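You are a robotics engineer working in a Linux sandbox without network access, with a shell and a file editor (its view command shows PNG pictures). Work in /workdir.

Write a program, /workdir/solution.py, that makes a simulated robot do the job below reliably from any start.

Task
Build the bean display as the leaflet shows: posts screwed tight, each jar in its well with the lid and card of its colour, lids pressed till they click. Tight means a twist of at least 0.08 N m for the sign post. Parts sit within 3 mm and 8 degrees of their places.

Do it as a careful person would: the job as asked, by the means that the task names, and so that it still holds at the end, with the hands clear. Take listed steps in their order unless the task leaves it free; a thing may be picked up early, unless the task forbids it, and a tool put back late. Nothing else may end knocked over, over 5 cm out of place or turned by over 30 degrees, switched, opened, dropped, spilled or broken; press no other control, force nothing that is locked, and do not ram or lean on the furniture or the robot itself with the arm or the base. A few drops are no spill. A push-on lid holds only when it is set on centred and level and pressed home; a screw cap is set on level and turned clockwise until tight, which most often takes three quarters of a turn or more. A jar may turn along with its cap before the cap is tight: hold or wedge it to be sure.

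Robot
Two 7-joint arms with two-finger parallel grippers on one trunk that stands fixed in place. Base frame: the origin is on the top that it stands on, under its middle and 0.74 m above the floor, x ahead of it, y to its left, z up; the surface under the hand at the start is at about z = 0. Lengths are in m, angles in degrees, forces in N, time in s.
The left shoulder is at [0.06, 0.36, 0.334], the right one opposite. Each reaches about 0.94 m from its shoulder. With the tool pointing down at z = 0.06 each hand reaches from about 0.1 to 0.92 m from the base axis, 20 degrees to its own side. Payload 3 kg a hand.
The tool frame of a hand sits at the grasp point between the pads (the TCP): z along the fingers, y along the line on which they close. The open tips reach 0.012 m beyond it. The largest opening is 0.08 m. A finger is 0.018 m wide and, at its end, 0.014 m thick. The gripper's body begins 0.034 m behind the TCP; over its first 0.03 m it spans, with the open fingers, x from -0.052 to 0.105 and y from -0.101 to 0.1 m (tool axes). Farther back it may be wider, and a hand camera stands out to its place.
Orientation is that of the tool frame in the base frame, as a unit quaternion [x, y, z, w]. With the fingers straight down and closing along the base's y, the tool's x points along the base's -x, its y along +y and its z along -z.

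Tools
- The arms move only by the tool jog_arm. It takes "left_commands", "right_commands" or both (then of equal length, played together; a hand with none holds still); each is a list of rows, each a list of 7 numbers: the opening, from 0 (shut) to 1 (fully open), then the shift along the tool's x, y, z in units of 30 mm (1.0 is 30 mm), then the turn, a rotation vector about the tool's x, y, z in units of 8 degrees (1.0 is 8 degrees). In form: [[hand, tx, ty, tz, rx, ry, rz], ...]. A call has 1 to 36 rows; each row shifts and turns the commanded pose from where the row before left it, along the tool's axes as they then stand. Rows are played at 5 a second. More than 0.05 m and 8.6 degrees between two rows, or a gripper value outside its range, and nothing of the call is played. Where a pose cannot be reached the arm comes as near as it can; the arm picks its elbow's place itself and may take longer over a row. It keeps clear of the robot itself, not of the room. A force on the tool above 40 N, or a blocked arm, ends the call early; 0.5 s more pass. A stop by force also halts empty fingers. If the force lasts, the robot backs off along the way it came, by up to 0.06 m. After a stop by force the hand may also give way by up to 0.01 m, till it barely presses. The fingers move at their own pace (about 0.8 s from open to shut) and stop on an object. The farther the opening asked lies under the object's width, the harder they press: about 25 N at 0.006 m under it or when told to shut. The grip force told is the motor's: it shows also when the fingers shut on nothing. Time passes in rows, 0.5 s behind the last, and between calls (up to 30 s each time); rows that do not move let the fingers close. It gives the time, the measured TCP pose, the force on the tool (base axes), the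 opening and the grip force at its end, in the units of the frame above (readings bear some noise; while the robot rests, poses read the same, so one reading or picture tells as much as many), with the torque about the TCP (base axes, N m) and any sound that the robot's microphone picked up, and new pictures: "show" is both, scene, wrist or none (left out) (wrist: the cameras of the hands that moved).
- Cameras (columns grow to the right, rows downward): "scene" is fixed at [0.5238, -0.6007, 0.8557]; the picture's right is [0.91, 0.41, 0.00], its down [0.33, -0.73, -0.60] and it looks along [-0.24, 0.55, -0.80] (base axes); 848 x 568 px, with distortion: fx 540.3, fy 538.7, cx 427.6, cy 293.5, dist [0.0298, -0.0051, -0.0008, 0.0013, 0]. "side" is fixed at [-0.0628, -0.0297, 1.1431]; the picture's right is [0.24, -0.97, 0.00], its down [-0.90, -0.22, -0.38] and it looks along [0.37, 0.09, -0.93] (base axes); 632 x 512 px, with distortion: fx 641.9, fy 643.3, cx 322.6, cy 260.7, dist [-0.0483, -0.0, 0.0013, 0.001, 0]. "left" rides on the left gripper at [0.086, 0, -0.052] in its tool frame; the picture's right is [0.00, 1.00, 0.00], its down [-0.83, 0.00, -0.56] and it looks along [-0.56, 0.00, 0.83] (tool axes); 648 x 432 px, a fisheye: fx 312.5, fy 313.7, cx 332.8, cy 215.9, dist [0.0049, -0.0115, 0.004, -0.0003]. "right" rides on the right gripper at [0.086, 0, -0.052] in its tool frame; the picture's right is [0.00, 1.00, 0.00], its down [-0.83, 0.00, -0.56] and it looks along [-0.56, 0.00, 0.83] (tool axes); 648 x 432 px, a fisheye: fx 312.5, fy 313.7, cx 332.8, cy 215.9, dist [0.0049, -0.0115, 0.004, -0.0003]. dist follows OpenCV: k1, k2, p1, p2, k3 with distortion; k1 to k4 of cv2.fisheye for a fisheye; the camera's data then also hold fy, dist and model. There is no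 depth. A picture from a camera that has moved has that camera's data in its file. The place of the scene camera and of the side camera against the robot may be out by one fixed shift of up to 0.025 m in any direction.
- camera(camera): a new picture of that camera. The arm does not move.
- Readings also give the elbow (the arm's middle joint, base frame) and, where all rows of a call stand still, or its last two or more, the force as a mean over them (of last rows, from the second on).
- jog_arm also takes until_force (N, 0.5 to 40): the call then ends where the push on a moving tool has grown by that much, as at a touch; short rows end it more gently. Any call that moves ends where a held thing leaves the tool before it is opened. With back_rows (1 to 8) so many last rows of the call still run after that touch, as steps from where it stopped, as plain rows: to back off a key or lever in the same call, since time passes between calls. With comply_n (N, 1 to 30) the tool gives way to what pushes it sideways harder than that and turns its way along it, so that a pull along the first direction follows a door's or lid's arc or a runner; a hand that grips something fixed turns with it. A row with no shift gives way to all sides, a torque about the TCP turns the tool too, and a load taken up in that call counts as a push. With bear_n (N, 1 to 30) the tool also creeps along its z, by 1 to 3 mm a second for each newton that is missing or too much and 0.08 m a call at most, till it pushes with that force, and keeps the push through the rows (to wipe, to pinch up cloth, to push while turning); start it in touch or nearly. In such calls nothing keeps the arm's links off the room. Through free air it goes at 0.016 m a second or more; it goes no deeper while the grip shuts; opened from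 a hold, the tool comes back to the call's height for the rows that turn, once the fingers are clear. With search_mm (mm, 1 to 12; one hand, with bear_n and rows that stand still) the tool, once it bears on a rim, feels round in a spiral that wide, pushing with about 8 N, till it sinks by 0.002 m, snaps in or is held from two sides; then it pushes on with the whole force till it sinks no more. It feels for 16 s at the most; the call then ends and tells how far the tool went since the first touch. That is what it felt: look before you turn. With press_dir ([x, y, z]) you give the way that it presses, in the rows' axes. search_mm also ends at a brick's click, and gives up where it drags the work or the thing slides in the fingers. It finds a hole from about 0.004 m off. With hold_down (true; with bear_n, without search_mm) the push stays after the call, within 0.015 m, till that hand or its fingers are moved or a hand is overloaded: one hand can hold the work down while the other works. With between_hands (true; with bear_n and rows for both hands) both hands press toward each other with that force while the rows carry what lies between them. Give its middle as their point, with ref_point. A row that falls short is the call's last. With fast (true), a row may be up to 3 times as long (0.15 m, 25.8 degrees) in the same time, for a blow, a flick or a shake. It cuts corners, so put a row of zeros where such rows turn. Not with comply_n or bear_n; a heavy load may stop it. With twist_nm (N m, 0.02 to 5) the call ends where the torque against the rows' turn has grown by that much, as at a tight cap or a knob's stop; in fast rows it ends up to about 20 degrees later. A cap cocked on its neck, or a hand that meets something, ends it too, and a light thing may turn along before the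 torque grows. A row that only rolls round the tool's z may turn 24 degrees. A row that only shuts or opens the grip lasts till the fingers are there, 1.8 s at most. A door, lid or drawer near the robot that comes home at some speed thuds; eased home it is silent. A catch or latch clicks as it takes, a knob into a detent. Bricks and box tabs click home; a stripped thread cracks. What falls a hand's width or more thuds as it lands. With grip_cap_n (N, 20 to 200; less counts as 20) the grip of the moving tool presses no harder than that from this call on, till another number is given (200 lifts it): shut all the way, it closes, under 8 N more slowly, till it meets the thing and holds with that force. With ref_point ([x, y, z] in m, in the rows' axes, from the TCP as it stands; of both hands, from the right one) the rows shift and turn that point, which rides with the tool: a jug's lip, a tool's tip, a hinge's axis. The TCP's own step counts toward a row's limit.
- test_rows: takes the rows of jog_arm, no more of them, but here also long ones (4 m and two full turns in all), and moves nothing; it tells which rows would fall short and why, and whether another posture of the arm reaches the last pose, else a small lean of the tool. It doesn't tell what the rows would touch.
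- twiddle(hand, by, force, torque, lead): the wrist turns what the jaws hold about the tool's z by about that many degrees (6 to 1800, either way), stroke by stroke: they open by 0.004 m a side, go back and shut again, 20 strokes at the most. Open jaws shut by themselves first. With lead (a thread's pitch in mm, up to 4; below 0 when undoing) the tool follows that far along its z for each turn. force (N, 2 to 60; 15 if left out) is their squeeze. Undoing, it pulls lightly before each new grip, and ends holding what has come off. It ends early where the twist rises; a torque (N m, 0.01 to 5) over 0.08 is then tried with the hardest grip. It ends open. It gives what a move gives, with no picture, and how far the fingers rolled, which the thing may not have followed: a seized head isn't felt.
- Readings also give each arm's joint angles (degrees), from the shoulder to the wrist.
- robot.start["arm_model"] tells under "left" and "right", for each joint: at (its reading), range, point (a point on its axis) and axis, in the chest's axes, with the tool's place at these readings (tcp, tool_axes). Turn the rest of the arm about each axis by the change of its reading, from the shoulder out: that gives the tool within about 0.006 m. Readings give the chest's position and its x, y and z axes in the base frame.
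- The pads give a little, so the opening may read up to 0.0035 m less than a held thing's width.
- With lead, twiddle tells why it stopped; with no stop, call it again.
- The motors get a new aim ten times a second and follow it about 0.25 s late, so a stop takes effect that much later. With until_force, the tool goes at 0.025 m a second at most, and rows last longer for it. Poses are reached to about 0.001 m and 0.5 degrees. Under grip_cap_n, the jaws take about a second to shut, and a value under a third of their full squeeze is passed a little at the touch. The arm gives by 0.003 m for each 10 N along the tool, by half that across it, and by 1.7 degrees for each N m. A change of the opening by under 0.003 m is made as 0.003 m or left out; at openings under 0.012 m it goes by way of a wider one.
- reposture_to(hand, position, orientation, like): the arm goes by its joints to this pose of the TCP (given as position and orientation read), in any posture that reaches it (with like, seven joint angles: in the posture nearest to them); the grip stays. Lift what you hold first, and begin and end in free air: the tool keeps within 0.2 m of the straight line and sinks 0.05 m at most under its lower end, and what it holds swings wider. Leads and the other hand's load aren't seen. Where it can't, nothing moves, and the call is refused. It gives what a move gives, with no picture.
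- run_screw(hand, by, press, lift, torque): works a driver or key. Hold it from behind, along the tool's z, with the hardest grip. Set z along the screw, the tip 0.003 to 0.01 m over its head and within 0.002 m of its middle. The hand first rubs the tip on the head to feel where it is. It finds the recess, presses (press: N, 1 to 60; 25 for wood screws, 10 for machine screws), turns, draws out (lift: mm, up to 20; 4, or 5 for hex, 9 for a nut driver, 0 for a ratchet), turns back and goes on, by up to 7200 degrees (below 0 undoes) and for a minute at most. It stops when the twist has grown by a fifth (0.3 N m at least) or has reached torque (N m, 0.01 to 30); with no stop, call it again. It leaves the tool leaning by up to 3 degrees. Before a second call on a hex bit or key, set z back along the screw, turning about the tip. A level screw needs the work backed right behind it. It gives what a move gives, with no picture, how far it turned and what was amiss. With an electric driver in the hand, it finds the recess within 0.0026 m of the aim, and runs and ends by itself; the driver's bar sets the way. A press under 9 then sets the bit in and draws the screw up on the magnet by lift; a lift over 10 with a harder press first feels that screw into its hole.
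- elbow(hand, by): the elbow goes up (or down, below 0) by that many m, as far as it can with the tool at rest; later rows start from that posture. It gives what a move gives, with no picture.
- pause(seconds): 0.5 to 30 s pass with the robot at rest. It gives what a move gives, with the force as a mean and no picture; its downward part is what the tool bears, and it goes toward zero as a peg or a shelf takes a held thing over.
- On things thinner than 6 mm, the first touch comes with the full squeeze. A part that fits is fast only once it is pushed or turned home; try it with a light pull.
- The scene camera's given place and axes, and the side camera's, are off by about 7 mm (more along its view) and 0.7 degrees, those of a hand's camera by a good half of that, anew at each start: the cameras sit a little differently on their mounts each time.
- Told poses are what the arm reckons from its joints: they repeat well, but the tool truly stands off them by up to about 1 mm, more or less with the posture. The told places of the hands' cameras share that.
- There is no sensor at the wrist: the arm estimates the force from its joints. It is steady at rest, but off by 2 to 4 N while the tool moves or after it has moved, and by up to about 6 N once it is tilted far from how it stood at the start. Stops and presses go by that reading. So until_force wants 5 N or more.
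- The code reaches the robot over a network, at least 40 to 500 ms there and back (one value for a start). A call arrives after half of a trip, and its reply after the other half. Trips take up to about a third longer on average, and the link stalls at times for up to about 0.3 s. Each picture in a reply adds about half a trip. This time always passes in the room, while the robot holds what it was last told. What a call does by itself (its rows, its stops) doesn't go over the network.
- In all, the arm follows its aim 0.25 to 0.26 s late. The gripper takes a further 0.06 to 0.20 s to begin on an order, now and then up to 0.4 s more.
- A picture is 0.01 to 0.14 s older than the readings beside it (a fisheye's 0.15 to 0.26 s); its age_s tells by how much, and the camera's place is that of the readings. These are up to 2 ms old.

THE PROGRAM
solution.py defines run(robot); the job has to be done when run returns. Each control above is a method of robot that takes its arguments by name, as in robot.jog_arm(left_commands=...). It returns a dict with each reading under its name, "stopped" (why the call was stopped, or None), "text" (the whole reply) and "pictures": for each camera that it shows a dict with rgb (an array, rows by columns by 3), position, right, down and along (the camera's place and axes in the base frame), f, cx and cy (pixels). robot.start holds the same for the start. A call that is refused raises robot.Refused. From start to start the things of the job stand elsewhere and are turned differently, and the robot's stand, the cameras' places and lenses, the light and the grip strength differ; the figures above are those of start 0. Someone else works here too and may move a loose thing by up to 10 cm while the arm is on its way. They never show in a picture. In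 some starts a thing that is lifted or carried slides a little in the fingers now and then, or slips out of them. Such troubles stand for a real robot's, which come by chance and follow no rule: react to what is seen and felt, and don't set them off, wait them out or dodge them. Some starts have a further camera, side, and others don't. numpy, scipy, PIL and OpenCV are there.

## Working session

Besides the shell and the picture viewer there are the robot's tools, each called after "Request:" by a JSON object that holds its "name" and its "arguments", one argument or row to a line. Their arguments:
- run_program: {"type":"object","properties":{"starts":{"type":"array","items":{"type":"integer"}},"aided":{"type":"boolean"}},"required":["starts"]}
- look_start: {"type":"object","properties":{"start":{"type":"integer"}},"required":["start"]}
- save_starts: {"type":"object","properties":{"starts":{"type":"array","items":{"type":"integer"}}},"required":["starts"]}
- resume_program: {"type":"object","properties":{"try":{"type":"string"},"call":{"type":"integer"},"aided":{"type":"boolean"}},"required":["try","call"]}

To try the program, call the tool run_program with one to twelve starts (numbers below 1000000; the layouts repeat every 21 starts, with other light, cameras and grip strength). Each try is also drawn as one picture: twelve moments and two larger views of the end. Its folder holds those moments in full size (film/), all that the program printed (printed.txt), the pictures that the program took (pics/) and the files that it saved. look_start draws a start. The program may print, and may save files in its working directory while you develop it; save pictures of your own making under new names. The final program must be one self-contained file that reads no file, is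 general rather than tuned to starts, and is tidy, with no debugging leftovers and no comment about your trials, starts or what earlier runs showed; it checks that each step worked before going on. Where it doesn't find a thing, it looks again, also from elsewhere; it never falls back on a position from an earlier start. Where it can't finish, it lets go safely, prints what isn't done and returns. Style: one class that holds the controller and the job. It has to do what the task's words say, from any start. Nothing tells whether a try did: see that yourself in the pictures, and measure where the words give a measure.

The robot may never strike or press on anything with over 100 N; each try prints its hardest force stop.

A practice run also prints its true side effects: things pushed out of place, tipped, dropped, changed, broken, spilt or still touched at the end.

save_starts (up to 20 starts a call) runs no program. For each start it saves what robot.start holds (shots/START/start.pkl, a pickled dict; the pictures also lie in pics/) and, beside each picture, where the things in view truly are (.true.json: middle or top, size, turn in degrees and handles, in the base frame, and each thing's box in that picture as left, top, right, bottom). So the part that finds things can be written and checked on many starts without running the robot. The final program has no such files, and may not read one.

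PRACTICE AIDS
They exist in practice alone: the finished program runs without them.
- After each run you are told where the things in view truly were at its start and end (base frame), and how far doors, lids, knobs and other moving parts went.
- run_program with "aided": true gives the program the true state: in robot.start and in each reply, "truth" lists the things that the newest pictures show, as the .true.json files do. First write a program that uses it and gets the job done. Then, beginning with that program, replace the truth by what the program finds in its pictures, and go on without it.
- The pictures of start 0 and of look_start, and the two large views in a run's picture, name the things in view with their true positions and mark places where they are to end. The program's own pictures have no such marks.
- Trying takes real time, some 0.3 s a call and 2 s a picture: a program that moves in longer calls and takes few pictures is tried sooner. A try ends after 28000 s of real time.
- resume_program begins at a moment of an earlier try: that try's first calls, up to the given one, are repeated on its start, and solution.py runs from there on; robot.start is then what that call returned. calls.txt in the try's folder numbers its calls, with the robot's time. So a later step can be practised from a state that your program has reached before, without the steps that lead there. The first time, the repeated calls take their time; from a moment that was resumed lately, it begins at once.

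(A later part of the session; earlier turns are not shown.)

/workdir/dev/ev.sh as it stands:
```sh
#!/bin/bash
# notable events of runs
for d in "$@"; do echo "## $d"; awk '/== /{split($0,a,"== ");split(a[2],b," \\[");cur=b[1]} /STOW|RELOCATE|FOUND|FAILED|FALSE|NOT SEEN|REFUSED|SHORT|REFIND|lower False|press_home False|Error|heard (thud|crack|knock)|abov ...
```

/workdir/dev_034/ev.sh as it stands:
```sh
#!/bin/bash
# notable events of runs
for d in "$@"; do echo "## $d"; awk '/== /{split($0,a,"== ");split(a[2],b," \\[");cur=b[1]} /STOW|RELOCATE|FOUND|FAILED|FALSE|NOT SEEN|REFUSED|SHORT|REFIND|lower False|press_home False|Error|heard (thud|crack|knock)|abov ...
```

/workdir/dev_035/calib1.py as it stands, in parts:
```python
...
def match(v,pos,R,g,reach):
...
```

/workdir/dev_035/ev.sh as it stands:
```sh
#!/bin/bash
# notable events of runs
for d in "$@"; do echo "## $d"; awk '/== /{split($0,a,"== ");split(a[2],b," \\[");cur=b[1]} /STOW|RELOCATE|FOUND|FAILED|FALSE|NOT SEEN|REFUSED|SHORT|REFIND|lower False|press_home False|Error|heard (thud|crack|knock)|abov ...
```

Request:
{"name": "run_program", "arguments": {
  "starts": [86,93],
  "aided": true
}}

```text
start 86: the program ran to its end; ended at 1526 s after 623 calls; force stops 0; side effects: none; picture: runs/036_start86/film.png
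truly, at the start (base frame, m): house blend jar middle [0.51, 0.16, 0.031], turned 0.0 degrees; house blend card middle [0.298, -0.505, 0.028], turned -75.0 degrees; highland coffee jar middle [0.063, 0.108, 0.031], turned 153.0 degrees; highland coffee card middle [0.278, -0.428, 0.028], turned -75.0 degrees; filter coffee jar middle [0.413, 0.147, 0.031], turned -180.0 degrees; filter coffee card middle [0.352, -0.491, 0.028], turned -75.0 degrees; valley coffee jar middle [0.148, 0.074, 0.031], turned -145.0 degrees; valley coffee card middle [0.332, -0.413, 0.028], turned -75.0 degrees; brass finial middle [0.425, 0.046, 0.013], turned 9.0 degrees; brass finial middle [0.419, -0.267, 0.013], turned -172.0 degrees; header sign middle [0.368, -0.161, 0.023], turned -91.0 degrees; jar lid middle [0.14, -0.529, 0.008], turned -155.0 degrees; jar lid middle [0.44, -0.097, 0.008], turned -94.0 degrees; jar lid middle [0.458, -0.419, 0.008], turned 8.0 degrees; jar lid middle [0.463, -0.505, 0.008], turned -5.0 degrees; sign post middle [0.314, 0.158, 0.09], turned -89.0 degrees
truly, at the end (base frame, m): house blend jar middle [0.265, -0.026, 0.045], turned 171.0 degrees; house blend card middle [0.213, -0.028, 0.037], turned -87.0 degrees; highland coffee jar middle [0.269, -0.109, 0.045], turned 141.0 degrees; highland coffee card middle [0.217, -0.111, 0.037], turned -88.0 degrees; filter coffee jar middle [0.271, -0.193, 0.045], turned 167.0 degrees; filter coffee card middle [0.22, -0.194, 0.037], turned 92.0 degrees; valley coffee jar middle [0.275, -0.275, 0.045], turned -21.0 degrees; valley coffee card middle [0.224, -0.278, 0.037], turned -88.0 degrees; brass finial middle [0.317, -0.314, 0.181], turned -15.0 degrees; brass finial middle [0.303, 0.017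, 0.181], turned -49.0 degrees; header sign middle [0.31, -0.148, 0.146], turned -88.0 degrees; jar lid middle [0.265, -0.026, 0.074], turned 73.0 degrees; jar lid middle [0.269, -0.109, 0.074], turned -106.0 degrees; jar lid middle [0.271, -0.193, 0.074], turned 25.0 degrees; jar lid middle [0.275, -0.275, 0.074], turned 88.0 degrees; sign post middle [0.303, 0.016, 0.1], turned -101.0 degrees
144 pics; 623 calls; cpu 241 clock 1525.9 MB 222

start 93: the program ran to its end; ended at 1704 s after 630 calls; force stops 0; side effects: none; picture: runs/036_start93/film.png
truly, at the start (base frame, m): house blend jar middle [0.219, 0.355, 0.031], turned -33.0 degrees; house blend card middle [0.272, -0.392, 0.028], turned -92.0 degrees; highland coffee jar middle [0.011, 0.098, 0.031], turned 72.0 degrees; highland coffee card middle [0.275, -0.312, 0.028], turned -92.0 degrees; filter coffee jar middle [0.341, 0.332, 0.031], turned 79.0 degrees; filter coffee card middle [0.328, -0.393, 0.028], turned -92.0 degrees; valley coffee jar middle [0.171, 0.253, 0.031], turned -70.0 degrees; valley coffee card middle [0.331, -0.313, 0.028], turned -92.0 degrees; brass finial middle [0.425, 0.002, 0.013], turned -94.0 degrees; brass finial middle [0.089, 0.195, 0.013], turned -36.0 degrees; header sign middle [0.318, -0.002, 0.023], turned -83.0 degrees; jar lid middle [0.195, -0.502, 0.008], turned -76.0 degrees; jar lid middle [0.411, -0.187, 0.008], turned -103.0 degrees; jar lid middle [0.297, -0.514, 0.008], turned 100.0 degrees; jar lid middle [0.502, -0.334, 0.008], turned 117.0 degrees; sign post middle [0.412, 0.189, 0.09], turned -98.0 degrees
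truly, at the end (base frame, m): house blend jar middle [0.239, 0.053, 0.045], turned -129.0 degrees; house blend card middle [0.187, 0.057, 0.037], turned 85.0 degrees; highland coffee jar middle [0.231, -0.031, 0.045], turned 52.0 degrees; highland coffee card middle [0.181, -0.026, 0.037], turned 85.0 degrees; filter coffee jar middle [0.224, -0.115, 0.045], turned 149.0 degrees; filter coffee card middle [0.173, -0.109, 0.037], turned -95.0 degrees; valley coffee jar middle [0.217, -0.198, 0.045], turned 74.0 degrees; valley coffee card middle [0.165, -0.193, 0.037], turned -95.0 degrees; brass finial middle [0.252, -0.24, 0.181], turned -159.0 degrees; brass finial middle [0.283, 0.088, 0.181], turned -26.0 degrees; header sign middle [0.268, -0.076, 0.146], turned -95.0 degrees; jar lid middle [0.239, 0.053, 0.074], turned 143.0 degrees; jar lid middle [0.231, -0.031, 0.074], turned -64.0 degrees; jar lid middle [0.224, -0.115, 0.074], turned -161.0 degrees; jar lid middle [0.217, -0.198, 0.074], turned -99.0 degrees; sign post middle [0.252, -0.241, 0.1], turned -139.0 degrees
142 pics; 630 calls; cpu 234 clock 1703.9 MB 212
```

```bash
cd /workdir && dev/ev.sh 036_start86 036_start93 | grep -v "(True,)" | head -20; cat > dev/seq.py <<'E'
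import sys,os,re
for run in sys.argv[1:]:
    pics={}
    for f in os.listdir(f'runs/{run}/pics'):
        m=re.match(r'(\d+)_(\w+)\.png',f)
        if m: pics[int(m[1])]=m[2][0].upper()
    out='';t0=0
    for l in open(f'runs/{run}/calls.txt'):
        n,t,_,c=l.split()[:4];n=int(n);t=float(t)
        if n%50==0: out+=f'\n[{n}]'
        out+=pics.get(n) or {'jog_arm':'j' if t-t0<2.7 else 'J','reposture_to':'-','twiddle':'T'}[c];t0=t
    print(run,out)
E
python3 dev/seq.py 035_start86 036_start86 035_start93 036_start93; grep "== " runs/036_start86/log.txt | cut -c1-60
```

```text
## 036_start86
:   REFIND BASE [-9.4 -7.4 -0.2] 2.4761126862367457
red jar:   RELOCATE red jar
red jar:   FOUND [ 65.1 -61.    0. ] lean 0.0 0.0
red jar:   CARRY_OUT FAILED
## 036_start93
:   REFIND BASE [-12.2   0.9  -0. ] -4.71868443642558
035_start86 jj---jR-j-R--Rj-j-Rj-R-j-R-R--R-R--Rj-j---L--j-L-
[50]-Lj-j-L---LjLjjJ-LjJL-L-jjjjL---j--jjLjjj--TRTTjJ-
[100]-jjj---L-RjjLR---j--jjJJjj--LRTTjJ--LjjJ------jJjR
[150]L--RL--jjjJjjjJjjJRL----jjjjR---j--jjjJjLRJjLR--LR
[200]-jjjjJ--L--jjjJjjjJRLj--RL-jRL--j---L-j-jj-jjjjRL-
[250]-RL--RjLJjjjJjLJ---R---jjjLJL--Lj--jjjJjjJjRjLjjRL
[300]--RL-jjjjJ---R-j--jjJjjjjLRJjLRJjjJ--LR-jjjjJ-Rj--
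[350]-jjJJjjJjjLRjjJ--LR--jjjLR--j--jjRJjjJjjjJjjLR--LR
[400]--jjjjLR----j--L----jjjjjjRLJ-RL--jjjRL--j--jjjLjj
[450]jJjjJ----jjjjJ--RL--RLjjJjjjjJjLJ--------RLjjRL--R
[500]L---j--R--jjJjjjjJjjLR--LR--LRjjjJ-----L--jjjjjjjJ
[550]jjj------RLjjRL--RL--jjJ----jR-jj--jJjjJ-jLRjjLRjj
[600]LRjjJ----LjjjJ---j--jjRLjjjJjLj-L--jLjjj-j-jjRLjjj
[650]RL-jRLjjjJjLjJjj------
036_start86 jj---jR-j-R--Rj-j-Rj-R-j-R-R--R-R--Rj-j---L--j-L-
[50]-Lj-j-L---LjjLjJ--LJ-L-LjjjjJL--j--jjJLjj--TjRTjJ-
[100]-jjj----LRjjjLR--j--jjJJjj--LRTTjJ---LjjJ------jjR
[150]LJ-RLj--jjjJjjjJjjJ-RLjjjjJ---Rj--jjjJjjjJLRJ-LR--
[200]LR---j-L---j-jJ-jjjRL---RL-jRLjjjJjjLJjjJ-R----jLj
[250]LJ-Lj--jjjJjjjJjjJRL--RL-jjRLJ---j--LjjjjjjJjjJRLj
[300]JRLJ-RL----jjjjJR-----j--jjJjLRjjLRjjJjjjJjLR-----
[350]--jjRjJ--j--jjjJjjLRjjJjjJLR----jjjjLR-j--jjJJRjJj
[400]jjJjjJ-LR--LRjjjjJLR--j--jjLjjjjJjjJ--RL--RLjjjJ-R
[450]L--j--jjjjLjjJjjJ-----RLjjRL--RL----jjjjjRjJjjj---
[500]----LRjjLR--LR----j---R-jjJjjjjJjj-LRjJLR--LR--jJj
[550]jJ--L--jjJJjjjJjjJ------RLjjRL-jRLjjjJjjjJjjj---L-
[600]jjjjJ--jRLjjRLjjRLjj----
035_start93 jj---jR-j-R-jRjR--R-j--jRj-R---RjRj-R---j--L-L--L
[50]j-j-L----LjLJjjJL--LjL--jjjjJ-R--jjJJjj--LTjJ-LjjJ
[100]----jjjRL--RL--jjJJjj--RjLTjJ--LjJ------jJjjRL--RL
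[150]j--jjjJjjjJjjRL------j-R------jJjjJ--LR--LR-jLR-jj
[200]jJjjjJRjJ------jLjjJ-------j--jjjJjjLRjjJLR--LRJjj
[250]J---Rj---jjJJjjjJjjJLR--LRjjLjR-----jR-jjJJjjJjjJj
[300]jLRjjLR--LR---jjjjJR----j--jjJjJLRjjJLRJjjjJjjJLR-
[350]--jjjjJ--R-j--jjJJjjJjLRJjjJ-LRjjjjJ-j--LRJJjjJjRj
[400]JjjJ------jLRjJLR----jLRjjJjRjjJjj-jjJLRJ-LR---jJL
[450]RJ-----j-L---jjJjjjjJjjRLjJRLJ-RL------jjjjJ---Lj-
[500]----jjJjjjjJjRJL--RL--RLjjjJ---j-----jjJjLjjJjjj--
[550]------RL--RLjjRL---j--jjJjLjjjjjJjjJ----RLjjRL-jRL
[600]--jjjJjjjRjjJ-L-jJjjJ-j--jLRJjjjJLR--LR
036_start93 jj---jR-j-R-jR-R---Rj-j--j-R-R---Rj-R-jR--j--L-jL
[50]--L-j-jL---LjjLjjJ-L-LjJL-jjjjJ-jR-jjJJjj--TLjJ--L
[100]jJ----jjjjRL--RL--jjJJjj--TRLTjJ--LjJ------jJjjJRL
[150]--RL-jjJJjjjJjjJ-RL--j-----R--jJjjJ-----LR-jLR---L
[200]RJJjjjJRjJ-------L-jJjjJ--------j--jjLRjjjLRjJLR--
[250]-jJjjJ--R-j---jjJJjjjJjjJLR---LRjjLR-----jR-jjJJjj
[300]JjjjJjLR--LR--LRjjjjJ---R-j--jjJjJjjjjLRjJLRjJjjJL
[350]R---jjjjJ--R-j---jjJjJjjLRJjjjJLRJ----jjjjLRj--jjJ
[400]RjjJjjjJjjJ---LRjJjjJLR--j--LRJjjjjJRjJ-----jLRjJL
[450]R--j--LR-jjJjjjLJjjJ-------RLjjRL--RL----jjJLjjjJj
[500]jJ-------RLjjRL--RL----jjJjjLjJjjj--------RL--RLjj
[550]JRL---j--jjLJjjjJjjJ----jRLjJRLj-RL-jjJJjjjJjRJ--L
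[600]---jJjjJ---JLRjjLRJjjLRjJjj-R--
-- ckpt 68 == post [314.1 159.2  18. ] -> [302.2  14.1  28. 
-- ckpt 102 == post [314.9  98.9  18. ] -> [ 317.1 -316.1   
-- ckpt 139 == green jar [ 63.2 109.    0. ] -> [ 267.6 -108
-- ckpt 167 == yellow jar [148.1  74.8   0. ] -> [ 275.1 -27
-- ckpt 193 == red jar [509.2 159.8   0. ] -> [265.2 -24.4  
-- ckpt 213 == red jar [574.3  98.8   0. ] -> [265.2 -24.4  
-- ckpt 239 == blue jar [412.5 147.3   0. ] -> [ 270. -192. 
-- ckpt 266 == yellow lid [ 462.5 -504.4    0. ] -> [ 274.2 
-- ckpt 302 == red lid [ 139.9 -528.     0. ] -> [263.6 -24.
-- ckpt 343 == blue lid [ 456.9 -418.5    0. ] -> [ 270.8 -1
-- ckpt 374 == green lid [440.  -96.9   0. ] -> [ 267.7 -108
-- ckpt 404 == yellow card [ 331.6 -412.5    5. ] -> [ 224.2
-- ckpt 434 == blue card [ 352.3 -489.9    5. ] -> [ 219.9 -
-- ckpt 465 == red card [ 298.3 -504.4    5. ] -> [213.  -26
-- ckpt 495 == green card [ 277.5 -426.9    5. ] -> [ 216.7 
-- ckpt 539 == sign [ 367.3 -160.3    0. ] -> [ 309.  -148.4
-- ckpt 566 == finial [ 418.6 -267.1    0. ] -> [302.2  16.5
-- ckpt 593 == finial [424.5  46.5   0. ] -> [ 316.7 -313.1 
```

```bash
cd /workdir && grep -h " bear " runs/03[2-6]_*/log.txt | awk '{print $3, $4}' | sort | uniq -c; grep -h -B4 -A1 -E " bear (23|30)" runs/03[2-6]_*/log.txt | cut -c1-150 | head -50
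```

```text
    101 16 {}
     33 23 {}
     55 8 {'search_mm':
   [293] lower True off [-0.7  0.3  1.2] F [-2.9 -1.5  0.8] w 0.0508
      #69 seen_in v2 m0.73 c1.12 d[0.5 0.2 0.2] r0.4 lean0.0 TRUE[-0.6  0.5  0.2] t0
   [298] bear 16 {} sank -0.3 went [-0.3  0.3 -0.1] F [-1.8  0.1  3.6]
   [299] heard snap
   [301] bear 23 {} sank -1.4 went [-0.4  0.3 -1.2] F [-2.6 -0.2  2.7]
      #71 finish v2 m0.90 c1.96 d[ 0.9  1.  -0.1] r1.0 lean0.9 TRUE[0.2 0.4 0.6] t0
--
      #90 track_base base m0.69 c0.24 d[0.  0.3 0. ] r[ 0.    0.   -0.01]
      #90 seen_in v2 m0.87 c1.48 d[-0.1  0.4 -0.1] r0.3 lean0.2 TRUE[ 0.4 -0.6 -0.1] t0
   [394] bear 16 {} sank -0.4 went [ 0.8 -0.2  0.2] F [-0.9 -0.3  1.7]
   [395] heard snap
   [397] bear 23 {} sank -1.9 went [-0.8 -0.2 -1. ] F [ 0.  -0.9  0.5]
      #92 finish v2 m0.93 c1.96 d[ 0.5 -0.5 -0.1] r0.9 lean0.9 TRUE[0.3 0.4 0.7] t0
--
   [283] lower True off [0.7 0.1 2.3] F [-1.3 -2.1  1.6] w 0.0509
      #68 seen_in v2 m0.78 c0.98 d[ 0.1 -0.2 -0.2] r0.1 lean0.3 TRUE[-0.2  0.1  0.3] t1
   [288] bear 16 {} sank -1.3 went [ 0.4 -0.3  0.2] F [-0.8 -2.   2.4]
   [289] heard snap
   [291] bear 23 {} sank -2.8 went [ 0.4  0.2 -1.5] F [ 0.1 -0.9  1.6]
      #70 finish v2 m0.89 c2.00 d[-0.1 -0.3  0.2] r0.4 lean0.3 TRUE[0.4 0.4 0.3] t0
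--
   [365] lower True off [1.6 0.1 1.6] F [-0.1  0.   2.1] w 0.0514
      #82 seen_in v2 m0.88 c1.12 d[-0.3 -0.   0.5] r0.3 lean0.2 TRUE[-0.4 -0.3  0.4] t0
   [370] bear 16 {} sank -1.4 went [ 0.5 -0.6  0. ] F [-1.3 -0.6  1.4]
   [371] heard snap
   [373] bear 23 {} sank -2.6 went [-1.2  0.6 -2.1] F [-3.7  2.   0.4]
      #84 finish v2 m0.93 c1.91 d[ 0.8 -0.6 -0.2] r1.0 lean1.0 TRUE[-0.1 -0.5  0.7] t0
--
      #89 track_base base m0.36 c0.22 d[-0.  -0.1  0. ] r[ 0.   0.  -0.3]
      #89 seen_in v2 m0.74 c1.11 d[ 0.5 -0.3  0.9] r0.5 lean0.6 TRUE[0.5 0.6 0.8] t1
   [408] bear 16 {} sank -0.6 went [-0.1 -0.7  1.3] F [ 0.3 -0.2  1.5]
   [409] heard snap
   [411] bear 23 {} sank -3.9 went [ 0.6  0.3 -2.9] F [ 0.4 -1.8  1.5]
      #91 track_base base m0.75 c0.43 d[ 1.5 -0.   0. ] r[ 0.    0.   -0.07]
--
   [373] lower True off [-0.2  1.8  3.2] F [-2.   0.8  1.1] w 0.0508
      #91 seen_in v2 m0.85 c0.86 d[0.1 0.4 0.3] r0.8 lean0.3 TRUE[ 0.4  0.1 -1.4] t2
   [378] bear 16 {} sank -1.1 went [ 0.6  0.6 -0.8] F [-1.5  0.8  1.7]
   [379] heard snap
   [381] bear 23 {} sank -1.5 went [-0.5 -0.1 -1.1] F [-1.1 -0.8  1.7]
      #93 finish v2 m0.86 c2.00 d[-0.2  0.6  0.1] r1.0 lean1.0 TRUE[0.4 0.5 0.2] t0
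--
      #88 track_base base m0.56 c0.23 d[-0.1 -0.1  0. ] r[ 0.    0.   -0.08]
      #88 seen_in v2 m0.64 c1.52 d[-0.1  0.3 -0.5] r0.8 lean0.6 TRUE[ 2.  -0.2 -0.1] t1
   [381] bear 16 {} sank -0.5 went [-0.3  1.1  0.8] F [-0.6 -1.   1.9]
   [382] heard snap
   [384] bear 23 {} sank -4.0 went [ 0.4 -1.  -3.8] F [ 0.8 -0.1 -0.5]
      #90 finish v2 m0.94 c2.00 d[ 0.9 -1.1  0.1] r1.4 lean1.4 TRUE[ 1.2 -0.3  0.3] t0
--
   [469] lower True off [ 0.6 -0.7  2.1] F [-1.3  0.7  2. ] w 0.0509
```

```bash
cd /workdir && cat > solution.py <<'E'
def run(robot):
    s=robot.start
    print(s.get('stopped'), s.get('heard'), s['left_position'], s['right_position'], s['left_width'], s['right_width'])
E
ls runs/035_start86/pics | sed -n 1,12p | tr '\n' ' '; awk '{d=$2-t;t=$2; if(NR>=265&&NR<=410) printf "%s:%s%.1f ",$1,substr($4,1,1),d}' runs/035_start86/calls.txt
```

```text
000_left.json 000_left.png 000_right.json 000_right.png 000_scene.json 000_scene.png 000_side.json 000_side.png 007_right.json 007_right.png 011_right.json 011_right.png 265:j7.2 266:r6.4 267:r1.7 268:r1.9 269:r2.5 270:r1.9 271:r1.7 272:r1.0 273:j1.0 274:j2.3 275:j2.2 276:j1.7 277:j2.8 278:r2.9 279:r1.8 280:r1.8 281:r1.4 282:j1.6 283:r3.8 284:r2.3 285:j1.0 286:j1.1 287:j2.2 288:j2.9 289:j1.0 290:j1.1 291:j3.2 292:j0.8 293:j0.8 294:j1.2 295:j2.8 296:j1.0 297:j1.1 298:j5.9 299:r3.1 300:r2.3 301:r2.5 302:r2.2 303:r1.9 304:r1.8 305:j1.0 306:j2.1 307:j2.2 308:j1.7 309:j2.8 310:r4.4 311:r2.2 312:r1.3 313:r2.2 314:r1.2 315:j1.7 316:r2.3 317:r1.8 318:j1.0 319:j1.1 320:j3.0 321:j1.8 322:j2.5 323:j0.8 324:j0.8 325:j1.0 326:j1.1 327:j3.6 328:j0.8 329:j0.8 330:j1.2 331:j2.8 332:j1.0 333:j1.1 334:j4.4 335:r1.8 336:r1.8 337:r3.2 338:r1.7 339:r2.3 340:j1.8 341:j2.1 342:j2.2 343:j1.4 344:j2.8 345:r1.9 346:r1.7 347:j1.7 348:r3.8 349:r2.2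 350:r3.0 351:j1.0 352:j1.1 353:j3.2 354:j2.8 355:j1.0 356:j1.1 357:j3.6 358:j0.8 359:j0.8 360:j1.2 361:j2.8 362:j1.0 363:j1.1 364:j3.0 365:r1.6 366:r1.7 367:r1.7 368:r2.4 369:r2.1 370:r3.3 371:j1.0 372:j2.2 373:j2.2 374:j1.9 375:j2.7 376:r2.1 377:r1.5 378:j1.7 379:r14.4 380:r1.9 381:j1.0 382:j1.1 383:j3.4 384:j2.8 385:j1.0 386:j1.1 387:j3.5 388:j0.8 389:j0.8 390:j1.2 391:j2.8 392:j1.0 393:j1.1 394:j11.8 395:r2.0 396:r2.7 397:r2.7 398:r2.1 399:r2.0 400:r2.0 401:r0.9 402:j1.0 403:j2.3 404:j2.2 405:j1.2 406:j2.8 407:r1.8 408:r2.1 409:r2.0 410:r2.1 
```

Request:
{"name": "resume_program", "arguments": {
  "try": "035_start86",
  "call": 275
}}

```text
start 86: the program ran to its end; ended at 767 s after 0 calls; force stops 0; side effects: none; picture: runs/037_start86/film.png
truly, at the start (base frame, m): house blend jar middle [0.51, 0.16, 0.031], turned 0.0 degrees; house blend card middle [0.298, -0.505, 0.028], turned -75.0 degrees; highland coffee jar middle [0.063, 0.108, 0.031], turned 153.0 degrees; highland coffee card middle [0.278, -0.428, 0.028], turned -75.0 degrees; filter coffee jar middle [0.413, 0.147, 0.031], turned -180.0 degrees; filter coffee card middle [0.352, -0.491, 0.028], turned -75.0 degrees; valley coffee jar middle [0.148, 0.074, 0.031], turned -145.0 degrees; valley coffee card middle [0.332, -0.413, 0.028], turned -75.0 degrees; brass finial middle [0.425, 0.046, 0.013], turned 9.0 degrees; brass finial middle [0.419, -0.267, 0.013], turned -172.0 degrees; header sign middle [0.368, -0.161, 0.023], turned -91.0 degrees; jar lid middle [0.14, -0.529, 0.008], turned -155.0 degrees; jar lid middle [0.44, -0.097, 0.008], turned -94.0 degrees; jar lid middle [0.458, -0.419, 0.008], turned 8.0 degrees; jar lid middle [0.463, -0.505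, 0.008], turned -5.0 degrees; sign post middle [0.314, 0.158, 0.09], turned -89.0 degrees
truly, at the end (base frame, m): house blend jar middle [0.264, -0.028, 0.045], turned -58.0 degrees; house blend card middle [0.298, -0.505, 0.028], turned -75.0 degrees; highland coffee jar middle [0.269, -0.11, 0.045], turned 141.0 degrees; highland coffee card middle [0.278, -0.428, 0.028], turned -75.0 degrees; filter coffee jar middle [0.271, -0.195, 0.045], turned 140.0 degrees; filter coffee card middle [0.352, -0.491, 0.028], turned -75.0 degrees; valley coffee jar middle [0.274, -0.279, 0.045], turned -23.0 degrees; valley coffee card middle [0.332, -0.413, 0.028], turned -75.0 degrees; brass finial middle [0.425, 0.046, 0.013], turned 9.0 degrees; brass finial middle [0.419, -0.267, 0.013], turned -172.0 degrees; header sign middle [0.368, -0.161, 0.023], turned -91.0 degrees; jar lid middle [0.14, -0.529, 0.008], turned -155.0 degrees; jar lid middle [0.44, -0.097, 0.008], turned -94.0 degrees; jar lid middle [0.458, -0.419, 0.008], turned 8.0 degrees; jar lid middle [0.463, -0.505, 0.008], turned -5.0 degrees; sign post middle [0.303, 0.014, 0.1], turned -100.0 degrees
None None [0.4067, 0.2334, 0.7847] [0.4688, -0.5073, 0.018] 0.057 0.068
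```

```bash
cd /workdir && awk '{d=$2-t;t=$2; if(NR>=255&&NR<=395) printf "%s:%s%.1f ",$1,substr($4,1,1),d}' runs/035_start93/calls.txt; cat > solution.py <<'E'
def run(robot):
    s=robot.start
    print(s.get('stopped'), s.get('heard'), s['left_position'], s['right_position'], s['left_contact_force'], s['right_contact_force'])
E
```

```text
255:j2.0 256:r3.4 257:r2.4 258:r2.1 259:j1.3 260:j1.5 261:j2.7 262:j3.9 263:j1.3 264:j1.6 265:j2.0 266:j3.1 267:j1.2 268:j1.6 269:j8.8 270:r3.6 271:r2.6 272:r2.1 273:r1.8 274:r1.7 275:r1.7 276:j1.3 277:j2.6 278:j2.6 279:j1.6 280:j3.1 281:r2.0 282:r4.4 283:r2.5 284:r2.1 285:r1.4 286:j1.9 287:r2.9 288:r2.3 289:j1.3 290:j1.5 291:j3.6 292:j3.3 293:j1.3 294:j1.5 295:j4.2 296:j1.1 297:j1.0 298:j3.4 299:j1.0 300:j1.1 301:j1.5 302:j3.1 303:j1.3 304:j1.6 305:j7.3 306:r2.4 307:r2.3 308:r3.1 309:r1.3 310:r2.6 311:r1.9 312:r2.0 313:r1.8 314:j1.3 315:j2.6 316:j2.5 317:j2.2 318:j3.1 319:r2.5 320:r2.6 321:r1.9 322:r1.9 323:r1.7 324:j2.0 325:r4.1 326:r2.6 327:j1.3 328:j1.5 329:j3.6 330:j2.2 331:j2.9 332:j1.1 333:j1.1 334:j1.3 335:j1.5 336:j3.7 337:j1.1 338:j1.1 339:j3.3 340:j1.1 341:j1.1 342:j1.5 343:j3.1 344:j1.3 345:j1.5 346:j5.0 347:r2.9 348:r2.7 349:r2.1 350:r2.2 351:r2.1 352:j1.3 353:j2.6 354:j2.5 355:j2.2 356:j3.1 357:r2.1 358:r1.7 359:r1.7 360:r1.7 361:j2.0 362:r3.3 363:r2.7 364:j1.3 365:j1.5 366:j3.7 367:j3.1 368:j1.3 369:j1.5 370:j3.7 371:j1.1 372:j1.1 373:j1.5 374:j3.1 375:j1.3 376:j1.6 377:j3.5 378:r2.8 379:r2.7 380:r2.0 381:j1.3 382:j2.6 383:j2.5 384:j2.2 385:j3.1 386:r2.3 387:j2.0 388:r3.1 389:r2.3 390:j1.3 391:j1.5 392:j3.3 393:j2.9 394:j1.3 395:j1.5 
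```

Request:
{"name": "resume_program", "arguments": {
  "try": "035_start86",
  "call": 291
}}

```text
start 86: the program ran to its end; ended at 799 s after 0 calls; force stops 0; side effects: show lid valley is still touched; picture: runs/038_start86/film.png
truly, at the start (base frame, m): house blend jar middle [0.51, 0.16, 0.031], turned 0.0 degrees; house blend card middle [0.298, -0.505, 0.028], turned -75.0 degrees; highland coffee jar middle [0.063, 0.108, 0.031], turned 153.0 degrees; highland coffee card middle [0.278, -0.428, 0.028], turned -75.0 degrees; filter coffee jar middle [0.413, 0.147, 0.031], turned -180.0 degrees; filter coffee card middle [0.352, -0.491, 0.028], turned -75.0 degrees; valley coffee jar middle [0.148, 0.074, 0.031], turned -145.0 degrees; valley coffee card middle [0.332, -0.413, 0.028], turned -75.0 degrees; brass finial middle [0.425, 0.046, 0.013], turned 9.0 degrees; brass finial middle [0.419, -0.267, 0.013], turned -172.0 degrees; header sign middle [0.368, -0.161, 0.023], turned -91.0 degrees; jar lid middle [0.14, -0.529, 0.008], turned -155.0 degrees; jar lid middle [0.44, -0.097, 0.008], turned -94.0 degrees; jar lid middle [0.458, -0.419, 0.008], turned 8.0 degrees; jar lid middle [0.463, -0.505, 0.008], turned -5.0 degrees; sign post middle [0.314, 0.158, 0.09], turned -89.0 degrees
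truly, at the end (base frame, m): house blend jar middle [0.264, -0.027, 0.045], turned -58.0 degrees; house blend card middle [0.298, -0.505, 0.028], turned -75.0 degrees; highland coffee jar middle [0.269, -0.11, 0.045], turned 141.0 degrees; highland coffee card middle [0.278, -0.428, 0.028], turned -75.0 degrees; filter coffee jar middle [0.271, -0.195, 0.045], turned 140.0 degrees; filter coffee card middle [0.352, -0.491, 0.028], turned -75.0 degrees; valley coffee jar middle [0.275, -0.278, 0.045], turned -23.0 degrees; valley coffee card middle [0.332, -0.413, 0.028], turned -75.0 degrees; brass finial middle [0.425, 0.046, 0.013], turned 9.0 degrees; brass finial middle [0.419, -0.267, 0.013], turned -172.0 degrees; header sign middle [0.368, -0.161, 0.023], turned -91.0 degrees; jar lid middle [0.14, -0.529, 0.008], turned -155.0 degrees; jar lid middle [0.44, -0.097, 0.008], turned -94.0 degrees; jar lid middle [0.458, -0.419, 0.008], turned 8.0 degrees; jar lid middle [0.275, -0.277, 0.075], turned 88.0 degrees; sign post middle [0.303, 0.014, 0.1], turned -100.0 degrees
None None [0.4329, -0.2157, 0.2005] [0.2778, -0.2714, 0.0846] [-0.1, -0.7, -0.1] [-3.1, -3.5, 16.3]
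```

```bash
cd /workdir && cat > dev/seq.py <<'E'
import sys,os,re
run,a,b=sys.argv[1],int(sys.argv[2]),int(sys.argv[3])
out='';t0=0
for l in open(f'runs/{run}/calls.txt'):
    n,t,_,c=l.split()[:4];n=int(n);t=float(t)
    if a<=n<=b:
        if c=='reposture_to': out+='-' if out.endswith('-') else f'\n{n}-' 
        else: out+=(' T' if c=='twiddle' else ' ')+f'{(t-t0)*10:.0f}'
    t0=t
print(out.replace('\n',' | '))
E
python3 dev/seq.py 035_start86 68 265; python3 dev/seq.py 035_start86 395 671
```

```text
 10 155 | 70---- 10 21 22 12 28 | 79--- 17 | 83-- 9 11 34 20 10 11 | 91-- T646 8 T218 T113 10 28 | 99-- 10 11 19 | 104----- 10 23 22 14 28 | 114--- 17 | 118-- 10 11 36 28 9 12 | 126-- T663 8 T197 T110 10 28 | 134--- 10 11 65 | 140------ 10 31 21 14 28 | 151--- 17 | 155-- 10 10 22 34 10 11 14 28 10 11 43 | 168------ 10 23 22 19 28 | 179--- 17 | 183-- 9 11 22 32 10 11 14 28 10 11 37 | 196----- 17 23 22 17 28 | 206-- 17 | 209-- 10 11 22 32 10 11 14 28 10 11 26 | 222----- 9 | 228---- 10 | 233----- 10 | 239- 10 26 | 242- 10 23 22 17 28 | 248---- 24 | 253-- 10 10 22 32 10 11 18 28 10 11 72
 | 395------- 10 23 22 12 28 | 407----- 20 | 413------- 9 11 22 20 10 11 14 28 35 | 429----- 10 23 22 12 28 | 439-- 19 | 442-- 18 11 22 20 10 11 14 28 9 11 48 | 455---- 10 23 21 14 28 | 464--- 19 | 468---- 10 11 32 20 10 11 14 28 10 11 33 | 483-------- 12 23 22 14 28 | 496-------- 19 | 505----- 10 11 32 20 9 11 21 28 10 11 26 | 521-------- 9 23 22 12 28 | 534----- 19 | 540-- 10 11 22 19 10 12 13 28 10 11 20 | 553------ 10 41 22 12 28 | 564--- 17 | 568--- 10 11 32 | 574---- 10 | 579-- 10 19 | 583-- 10 41 22 13 28 | 590- 17 | 592-- 10 11 34 76 10 11 20 28 10 11 43 | 605---- 10 22 22 12 28 | 614--- 17 | 618-- 10 11 22 33 9 11 19 28 10 10 18 | 631---- 10 23 22 14 17 | 640- 10 | 642- 10 16 |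 645- 10 23 22 14 27 | 651-- 16 | 654-- 10 11 22 32 10 11 18 28 10 11 | 666------
```

```bash
cd /workdir && for r in 035 036; do python3 dev/seq.py ${r}_start86 1 70; done; python3 dev/seq.py 036_start86 535 600; for r in 035 036; do python3 dev/seq.py ${r}_start93 50 255; done;  python3 dev/seq.py 035_start93 386 640
```

```text
 12 8 | 3--- 10 | 7-- 9 | 10- 10 | 12--- 10 | 16- 10 | 18-- 10 | 21- 10 | 23- 10 | 25- 17 | 27- 18 | 29---- 10 | 34--- 12 | 38- 9 | 40--- 10 | 44-- 10 | 47- 10 | 49--- 10 | 53- 17 | 55- 10 | 57--- 14 10 23 22 22 27 | 66-- 10 155 | 70-
 12 8 | 3--- 10 | 7-- 10 | 10- 10 | 12--- 10 | 16- 10 | 18-- 10 | 21- 10 | 23- 10 | 25- 10 | 27- 10 | 29---- 10 | 34--- 10 | 38- 10 | 40--- 10 | 44-- 10 | 47- 10 | 49--- 10 | 53- 18 | 55- 10 | 57--- 14 10 23 22 22 27 | 66-- 10 148 | 70-
 10 17 24 40 28 18 | 541------ 10 41 22 12 28 | 552-- 16 | 555-- 10 11 37 75 10 11 21 28 10 11 52 | 568------ 10 22 22 14 28 | 579-- 17 | 582-- 10 11 22 34 10 11 15 28 10 11 18 | 595----- 10
 13 | 51- 13 | 53- 13 | 55----- 17 13 28 24 25 31 | 66---- 21 157 | 72-- 13 26 25 17 31 | 79- 20 | 81-- 13 16 36 29 13 16 | 89-- T730 T74 13 31 | 95-- 13 16 28 | 100---- 13 26 25 15 30 | 109--- 27 | 113-- 13 16 39 30 13 15 | 121-- T633 11 T218 T118 13 31 | 129-- 13 16 74 | 134------ 13 27 25 20 31 | 145----- 19 | 151-- 13 15 26 36 13 15 23 31 13 15 48 | 164------- 13 | 172-------- 13 27 25 20 31 | 185--------- 20 | 195--- 13 15 27 35 12 16 22 31 13 16 36 | 209------ 13 27 25 22 31 | 220------- 19 | 228-- 12 16 25 35 12 16 18 31 13 15 32 | 241----- 13 27 25 22 31 | 251---- 20
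 | 50-- 13 | 53- 20 | 55- 21 | 57----- 19 13 28 25 25 31 | 68---- 20 167 | 74-- 13 26 25 17 31 | 81- 20 | 83-- 13 15 41 28 13 16 | 91-- T734 T118 13 31 | 97-- 12 16 30 | 102---- 13 26 24 18 31 | 111---- 27 | 116-- 13 16 42 30 13 16 | 124-- T643 11 T312 T124 13 31 | 132-- 13 15 84 | 137------ 12 28 25 22 31 | 148---- 20 | 153-- 13 15 27 38 12 16 19 31 13 15 53 | 166----- 13 | 172-------- 13 27 25 22 31 | 185-------- 20 | 194----- 13 16 27 37 13 16 18 31 14 15 36 | 210--------- 13 27 25 22 32 | 224-------- 20 | 233-- 13 16 27 35 12 16 27 31 13 16 32 | 246----- 13 29 25 22 31
 | 386- 20 | 388-- 13 15 33 29 13 15 41 11 11 14 31 14 15 109 | 404------ 13 27 25 18 30 | 415------ 23 | 422-- 13 15 27 23 13 15 19 31 13 16 | 434- 15 18 29 37 31 46 | 441------ 13 27 25 15 31 | 452----- 22 | 458----- 13 15 36 23 13 15 24 32 12 16 | 473- 14 17 29 42 31 35 | 480--------- 13 27 25 17 31 | 494---- 23 | 499----- 13 16 32 23 13 16 26 31 13 16 31 | 515-------- 13 27 25 15 31 | 528--- 22 | 532----- 13 16 34 23 13 15 24 31 13 16 24 | 548-------- 13 | 557--- 13 45 25 17 31 | 565---- 20 | 570-- 13 15 40 19 91 12 10 13 16 25 31 13 15 191 | 586---- 13 27 25 17 31 | 595-- 20 | 598---- 13 16 26 37 13 15 18 31 13 15 30 | 613--- 13 27 25 16 31 | 621- 20 | 623-- 13 16 26 35 13 16 18 31 13 16 | 635----
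```

```bash
cd /workdir && ls runs/035_start86/pics | grep -E "^(55|56|57|58|59).*png" | tr '\n' ' '; cat > dev/mpic.py <<'E'
import sys,glob,cv2,numpy as np
run=sys.argv[1];ims=[]
for n in sys.argv[2:]:
    f=sorted(glob.glob(f'/workdir/runs/{run}/pics/{int(n):03d}_*.png'))[0];im=cv2.imread(f)
    cv2.putText(im,f.split('/')[-1],(5,18),0,.6,(0,255,255),2);ims.append(im)
if len(ims)%2: ims.append(ims[0]*0)
cv2.imwrite('/workdir/dev/out/a.png',np.vstack([np.hstack(ims[i:i+2]) for i in range(0,len(ims),2)]))
E
python3 dev/mpic.py 035_start86 571 572 578 581
```

```text
559_right.png 560_left.png 563_right.png 564_left.png 567_right.png 568_left.png 579_right.png 592_left.png 593_right.png 596_left.png 597_right.png Traceback (most recent call last):
  File "/workdir/dev/mpic.py", line 4, in <module>
    f=sorted(glob.glob(f'/workdir/runs/{run}/pics/{int(n):03d}_*.png'))[0];im=cv2.imread(f)
      ~~~~~~~~~~~~~~~~~~~~~~~~~~~~~~~~~~~~~~~~~~~~~~~~~~~~~~~~~~~~~~~~~^^^
IndexError: list index out of range
```

View /workdir/dev/out/a.png

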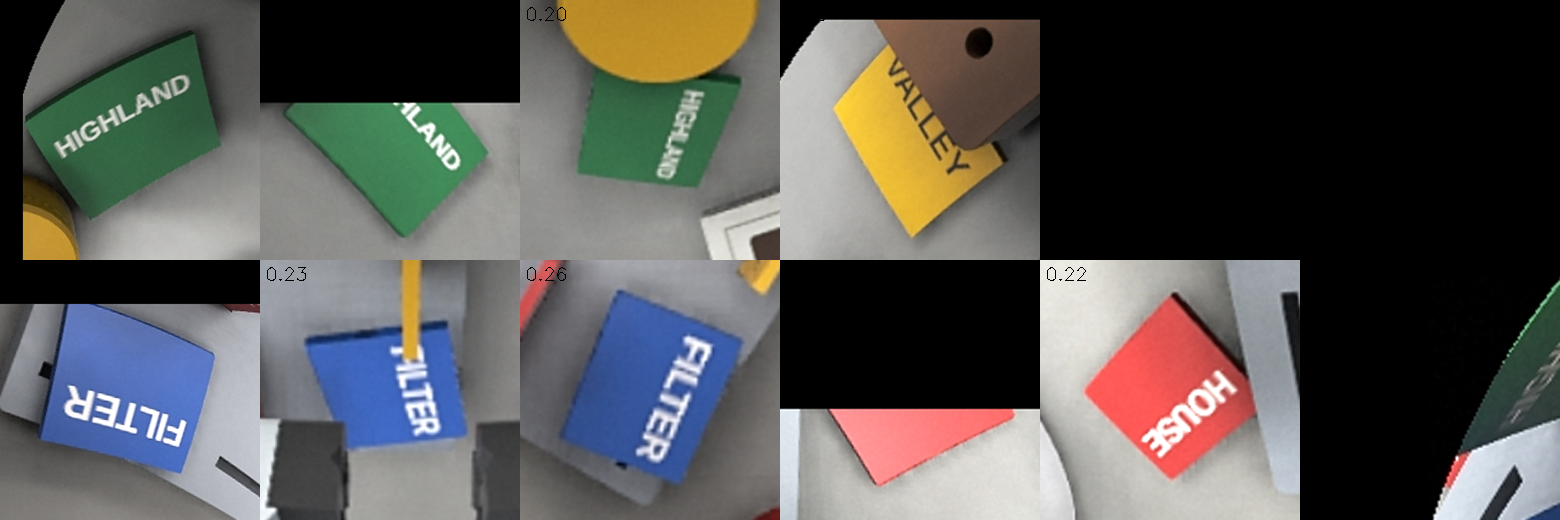

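```bash
cd /workdir && ls runs/035_start86/pics | grep png | tail -42 | sed 's/.png//' | tr '\n' ' '
```

```text
559_right 560_left 563_right 564_left 567_right 568_left 579_right 592_left 593_right 596_left 597_right 600_left 601_right 609_left 622_right 623_left 629_left 632_left 636_left 645_right 646_left 650_right 651_left 654_right 655_left 661_left 672_right 673_left 676_right 677_left 680_right 681_left 687_left 694_left 696_left 699_left 709_right 710_left 713_right 714_left 717_right 718_left 
```

```bash
cd /workdir && python3 dev/mpic.py 035_start86 622 623 629 632
```

```text
(no output)
```

View /workdir/dev/out/a.png

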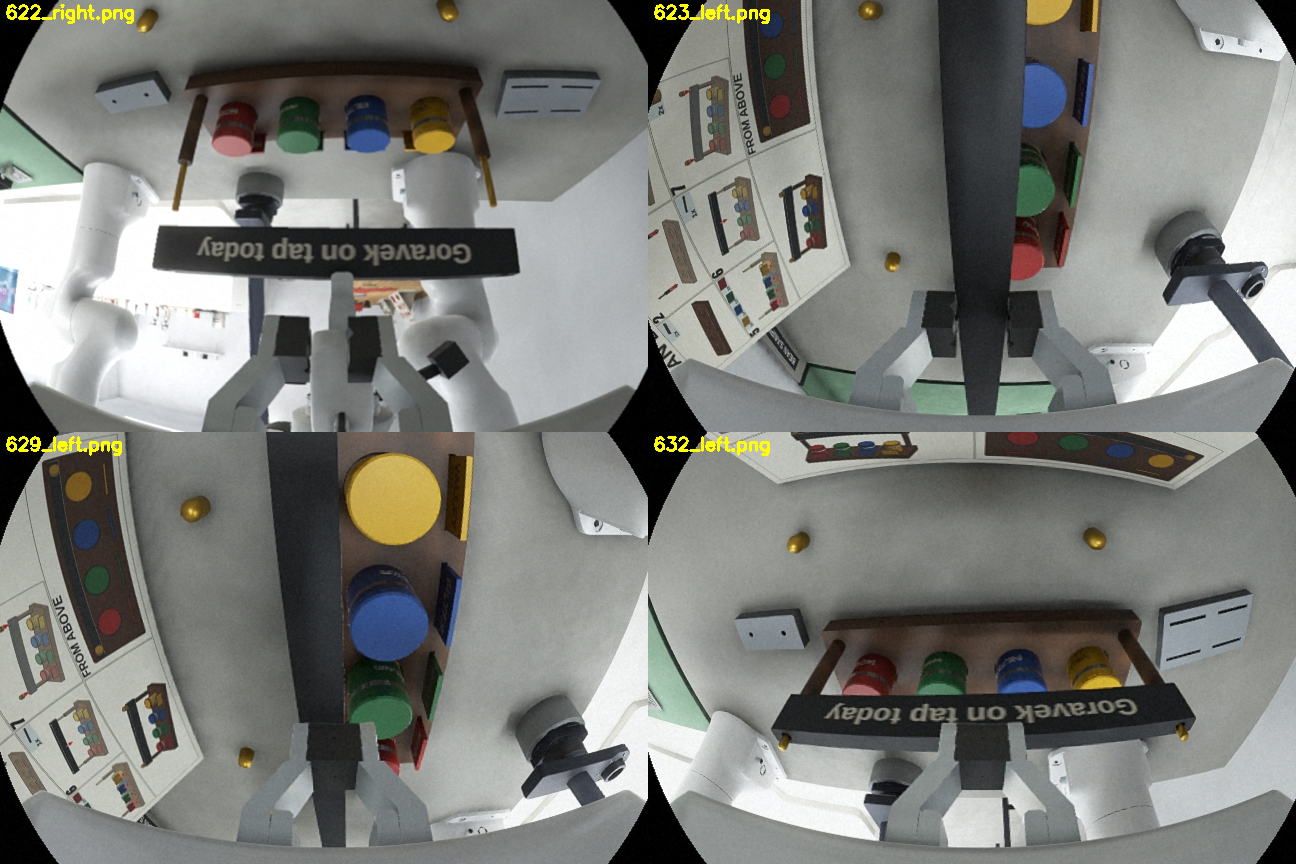

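```bash
cd /workdir && cat > solution.py <<'E'
def run(robot):
    s=robot.start
    print(s.get('stopped'), [l for l in s['text'].split('\n') if not l.startswith(('left_','right_','chest','clock','arm_model'))][:6])
E
```

```text
(no output)
```

Request:
{"name": "resume_program", "arguments": {
  "try": "035_start86",
  "call": 573
}}

```text
start 86: the program ran to its end; ended at 1392 s after 0 calls; force stops 0; side effects: show sign is still touched; picture: runs/039_start86/film.png
truly, at the start (base frame, m): house blend jar middle [0.51, 0.16, 0.031], turned 0.0 degrees; house blend card middle [0.298, -0.505, 0.028], turned -75.0 degrees; highland coffee jar middle [0.063, 0.108, 0.031], turned 153.0 degrees; highland coffee card middle [0.278, -0.428, 0.028], turned -75.0 degrees; filter coffee jar middle [0.413, 0.147, 0.031], turned -180.0 degrees; filter coffee card middle [0.352, -0.491, 0.028], turned -75.0 degrees; valley coffee jar middle [0.148, 0.074, 0.031], turned -145.0 degrees; valley coffee card middle [0.332, -0.413, 0.028], turned -75.0 degrees; brass finial middle [0.425, 0.046, 0.013], turned 9.0 degrees; brass finial middle [0.419, -0.267, 0.013], turned -172.0 degrees; header sign middle [0.368, -0.161, 0.023], turned -91.0 degrees; jar lid middle [0.14, -0.529, 0.008], turned -155.0 degrees; jar lid middle [0.44, -0.097, 0.008], turned -94.0 degrees; jar lid middle [0.458, -0.419, 0.008], turned 8.0 degrees; jar lid middle [0.463, -0.505, 0.008], turned -5.0 degrees; sign post middle [0.314, 0.158, 0.09], turned -89.0 degrees
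truly, at the end (base frame, m): house blend jar middle [0.264, -0.028, 0.045], turned -45.0 degrees; house blend card middle [0.213, -0.028, 0.037], turned -88.0 degrees; highland coffee jar middle [0.269, -0.111, 0.045], turned 140.0 degrees; highland coffee card middle [0.217, -0.112, 0.037], turned -88.0 degrees; filter coffee jar middle [0.271, -0.195, 0.045], turned 140.0 degrees; filter coffee card middle [0.22, -0.196, 0.037], turned 92.0 degrees; valley coffee jar middle [0.274, -0.278, 0.045], turned -24.0 degrees; valley coffee card middle [0.223, -0.28, 0.037], turned -88.0 degrees; brass finial middle [0.425, 0.046, 0.013], turned 9.0 degrees; brass finial middle [0.419, -0.267, 0.013], turned -172.0 degrees; header sign middle [0.309, -0.153, 0.34], turned -88.0 degrees; jar lid middle [0.265, -0.028, 0.075], turned 81.0 degrees; jar lid middle [0.269, -0.111, 0.075], turned -107.0 degrees; jar lid middle [0.271, -0.195, 0.074], turned 25.0 degrees; jar lid middle [0.274, -0.278, 0.075], turned 88.0 degrees; sign post middle [0.303, 0.014, 0.1], turned -100.0 degrees
None ["left joints allow a turn about the tool's z of: [40.0, -320.0]"]
```

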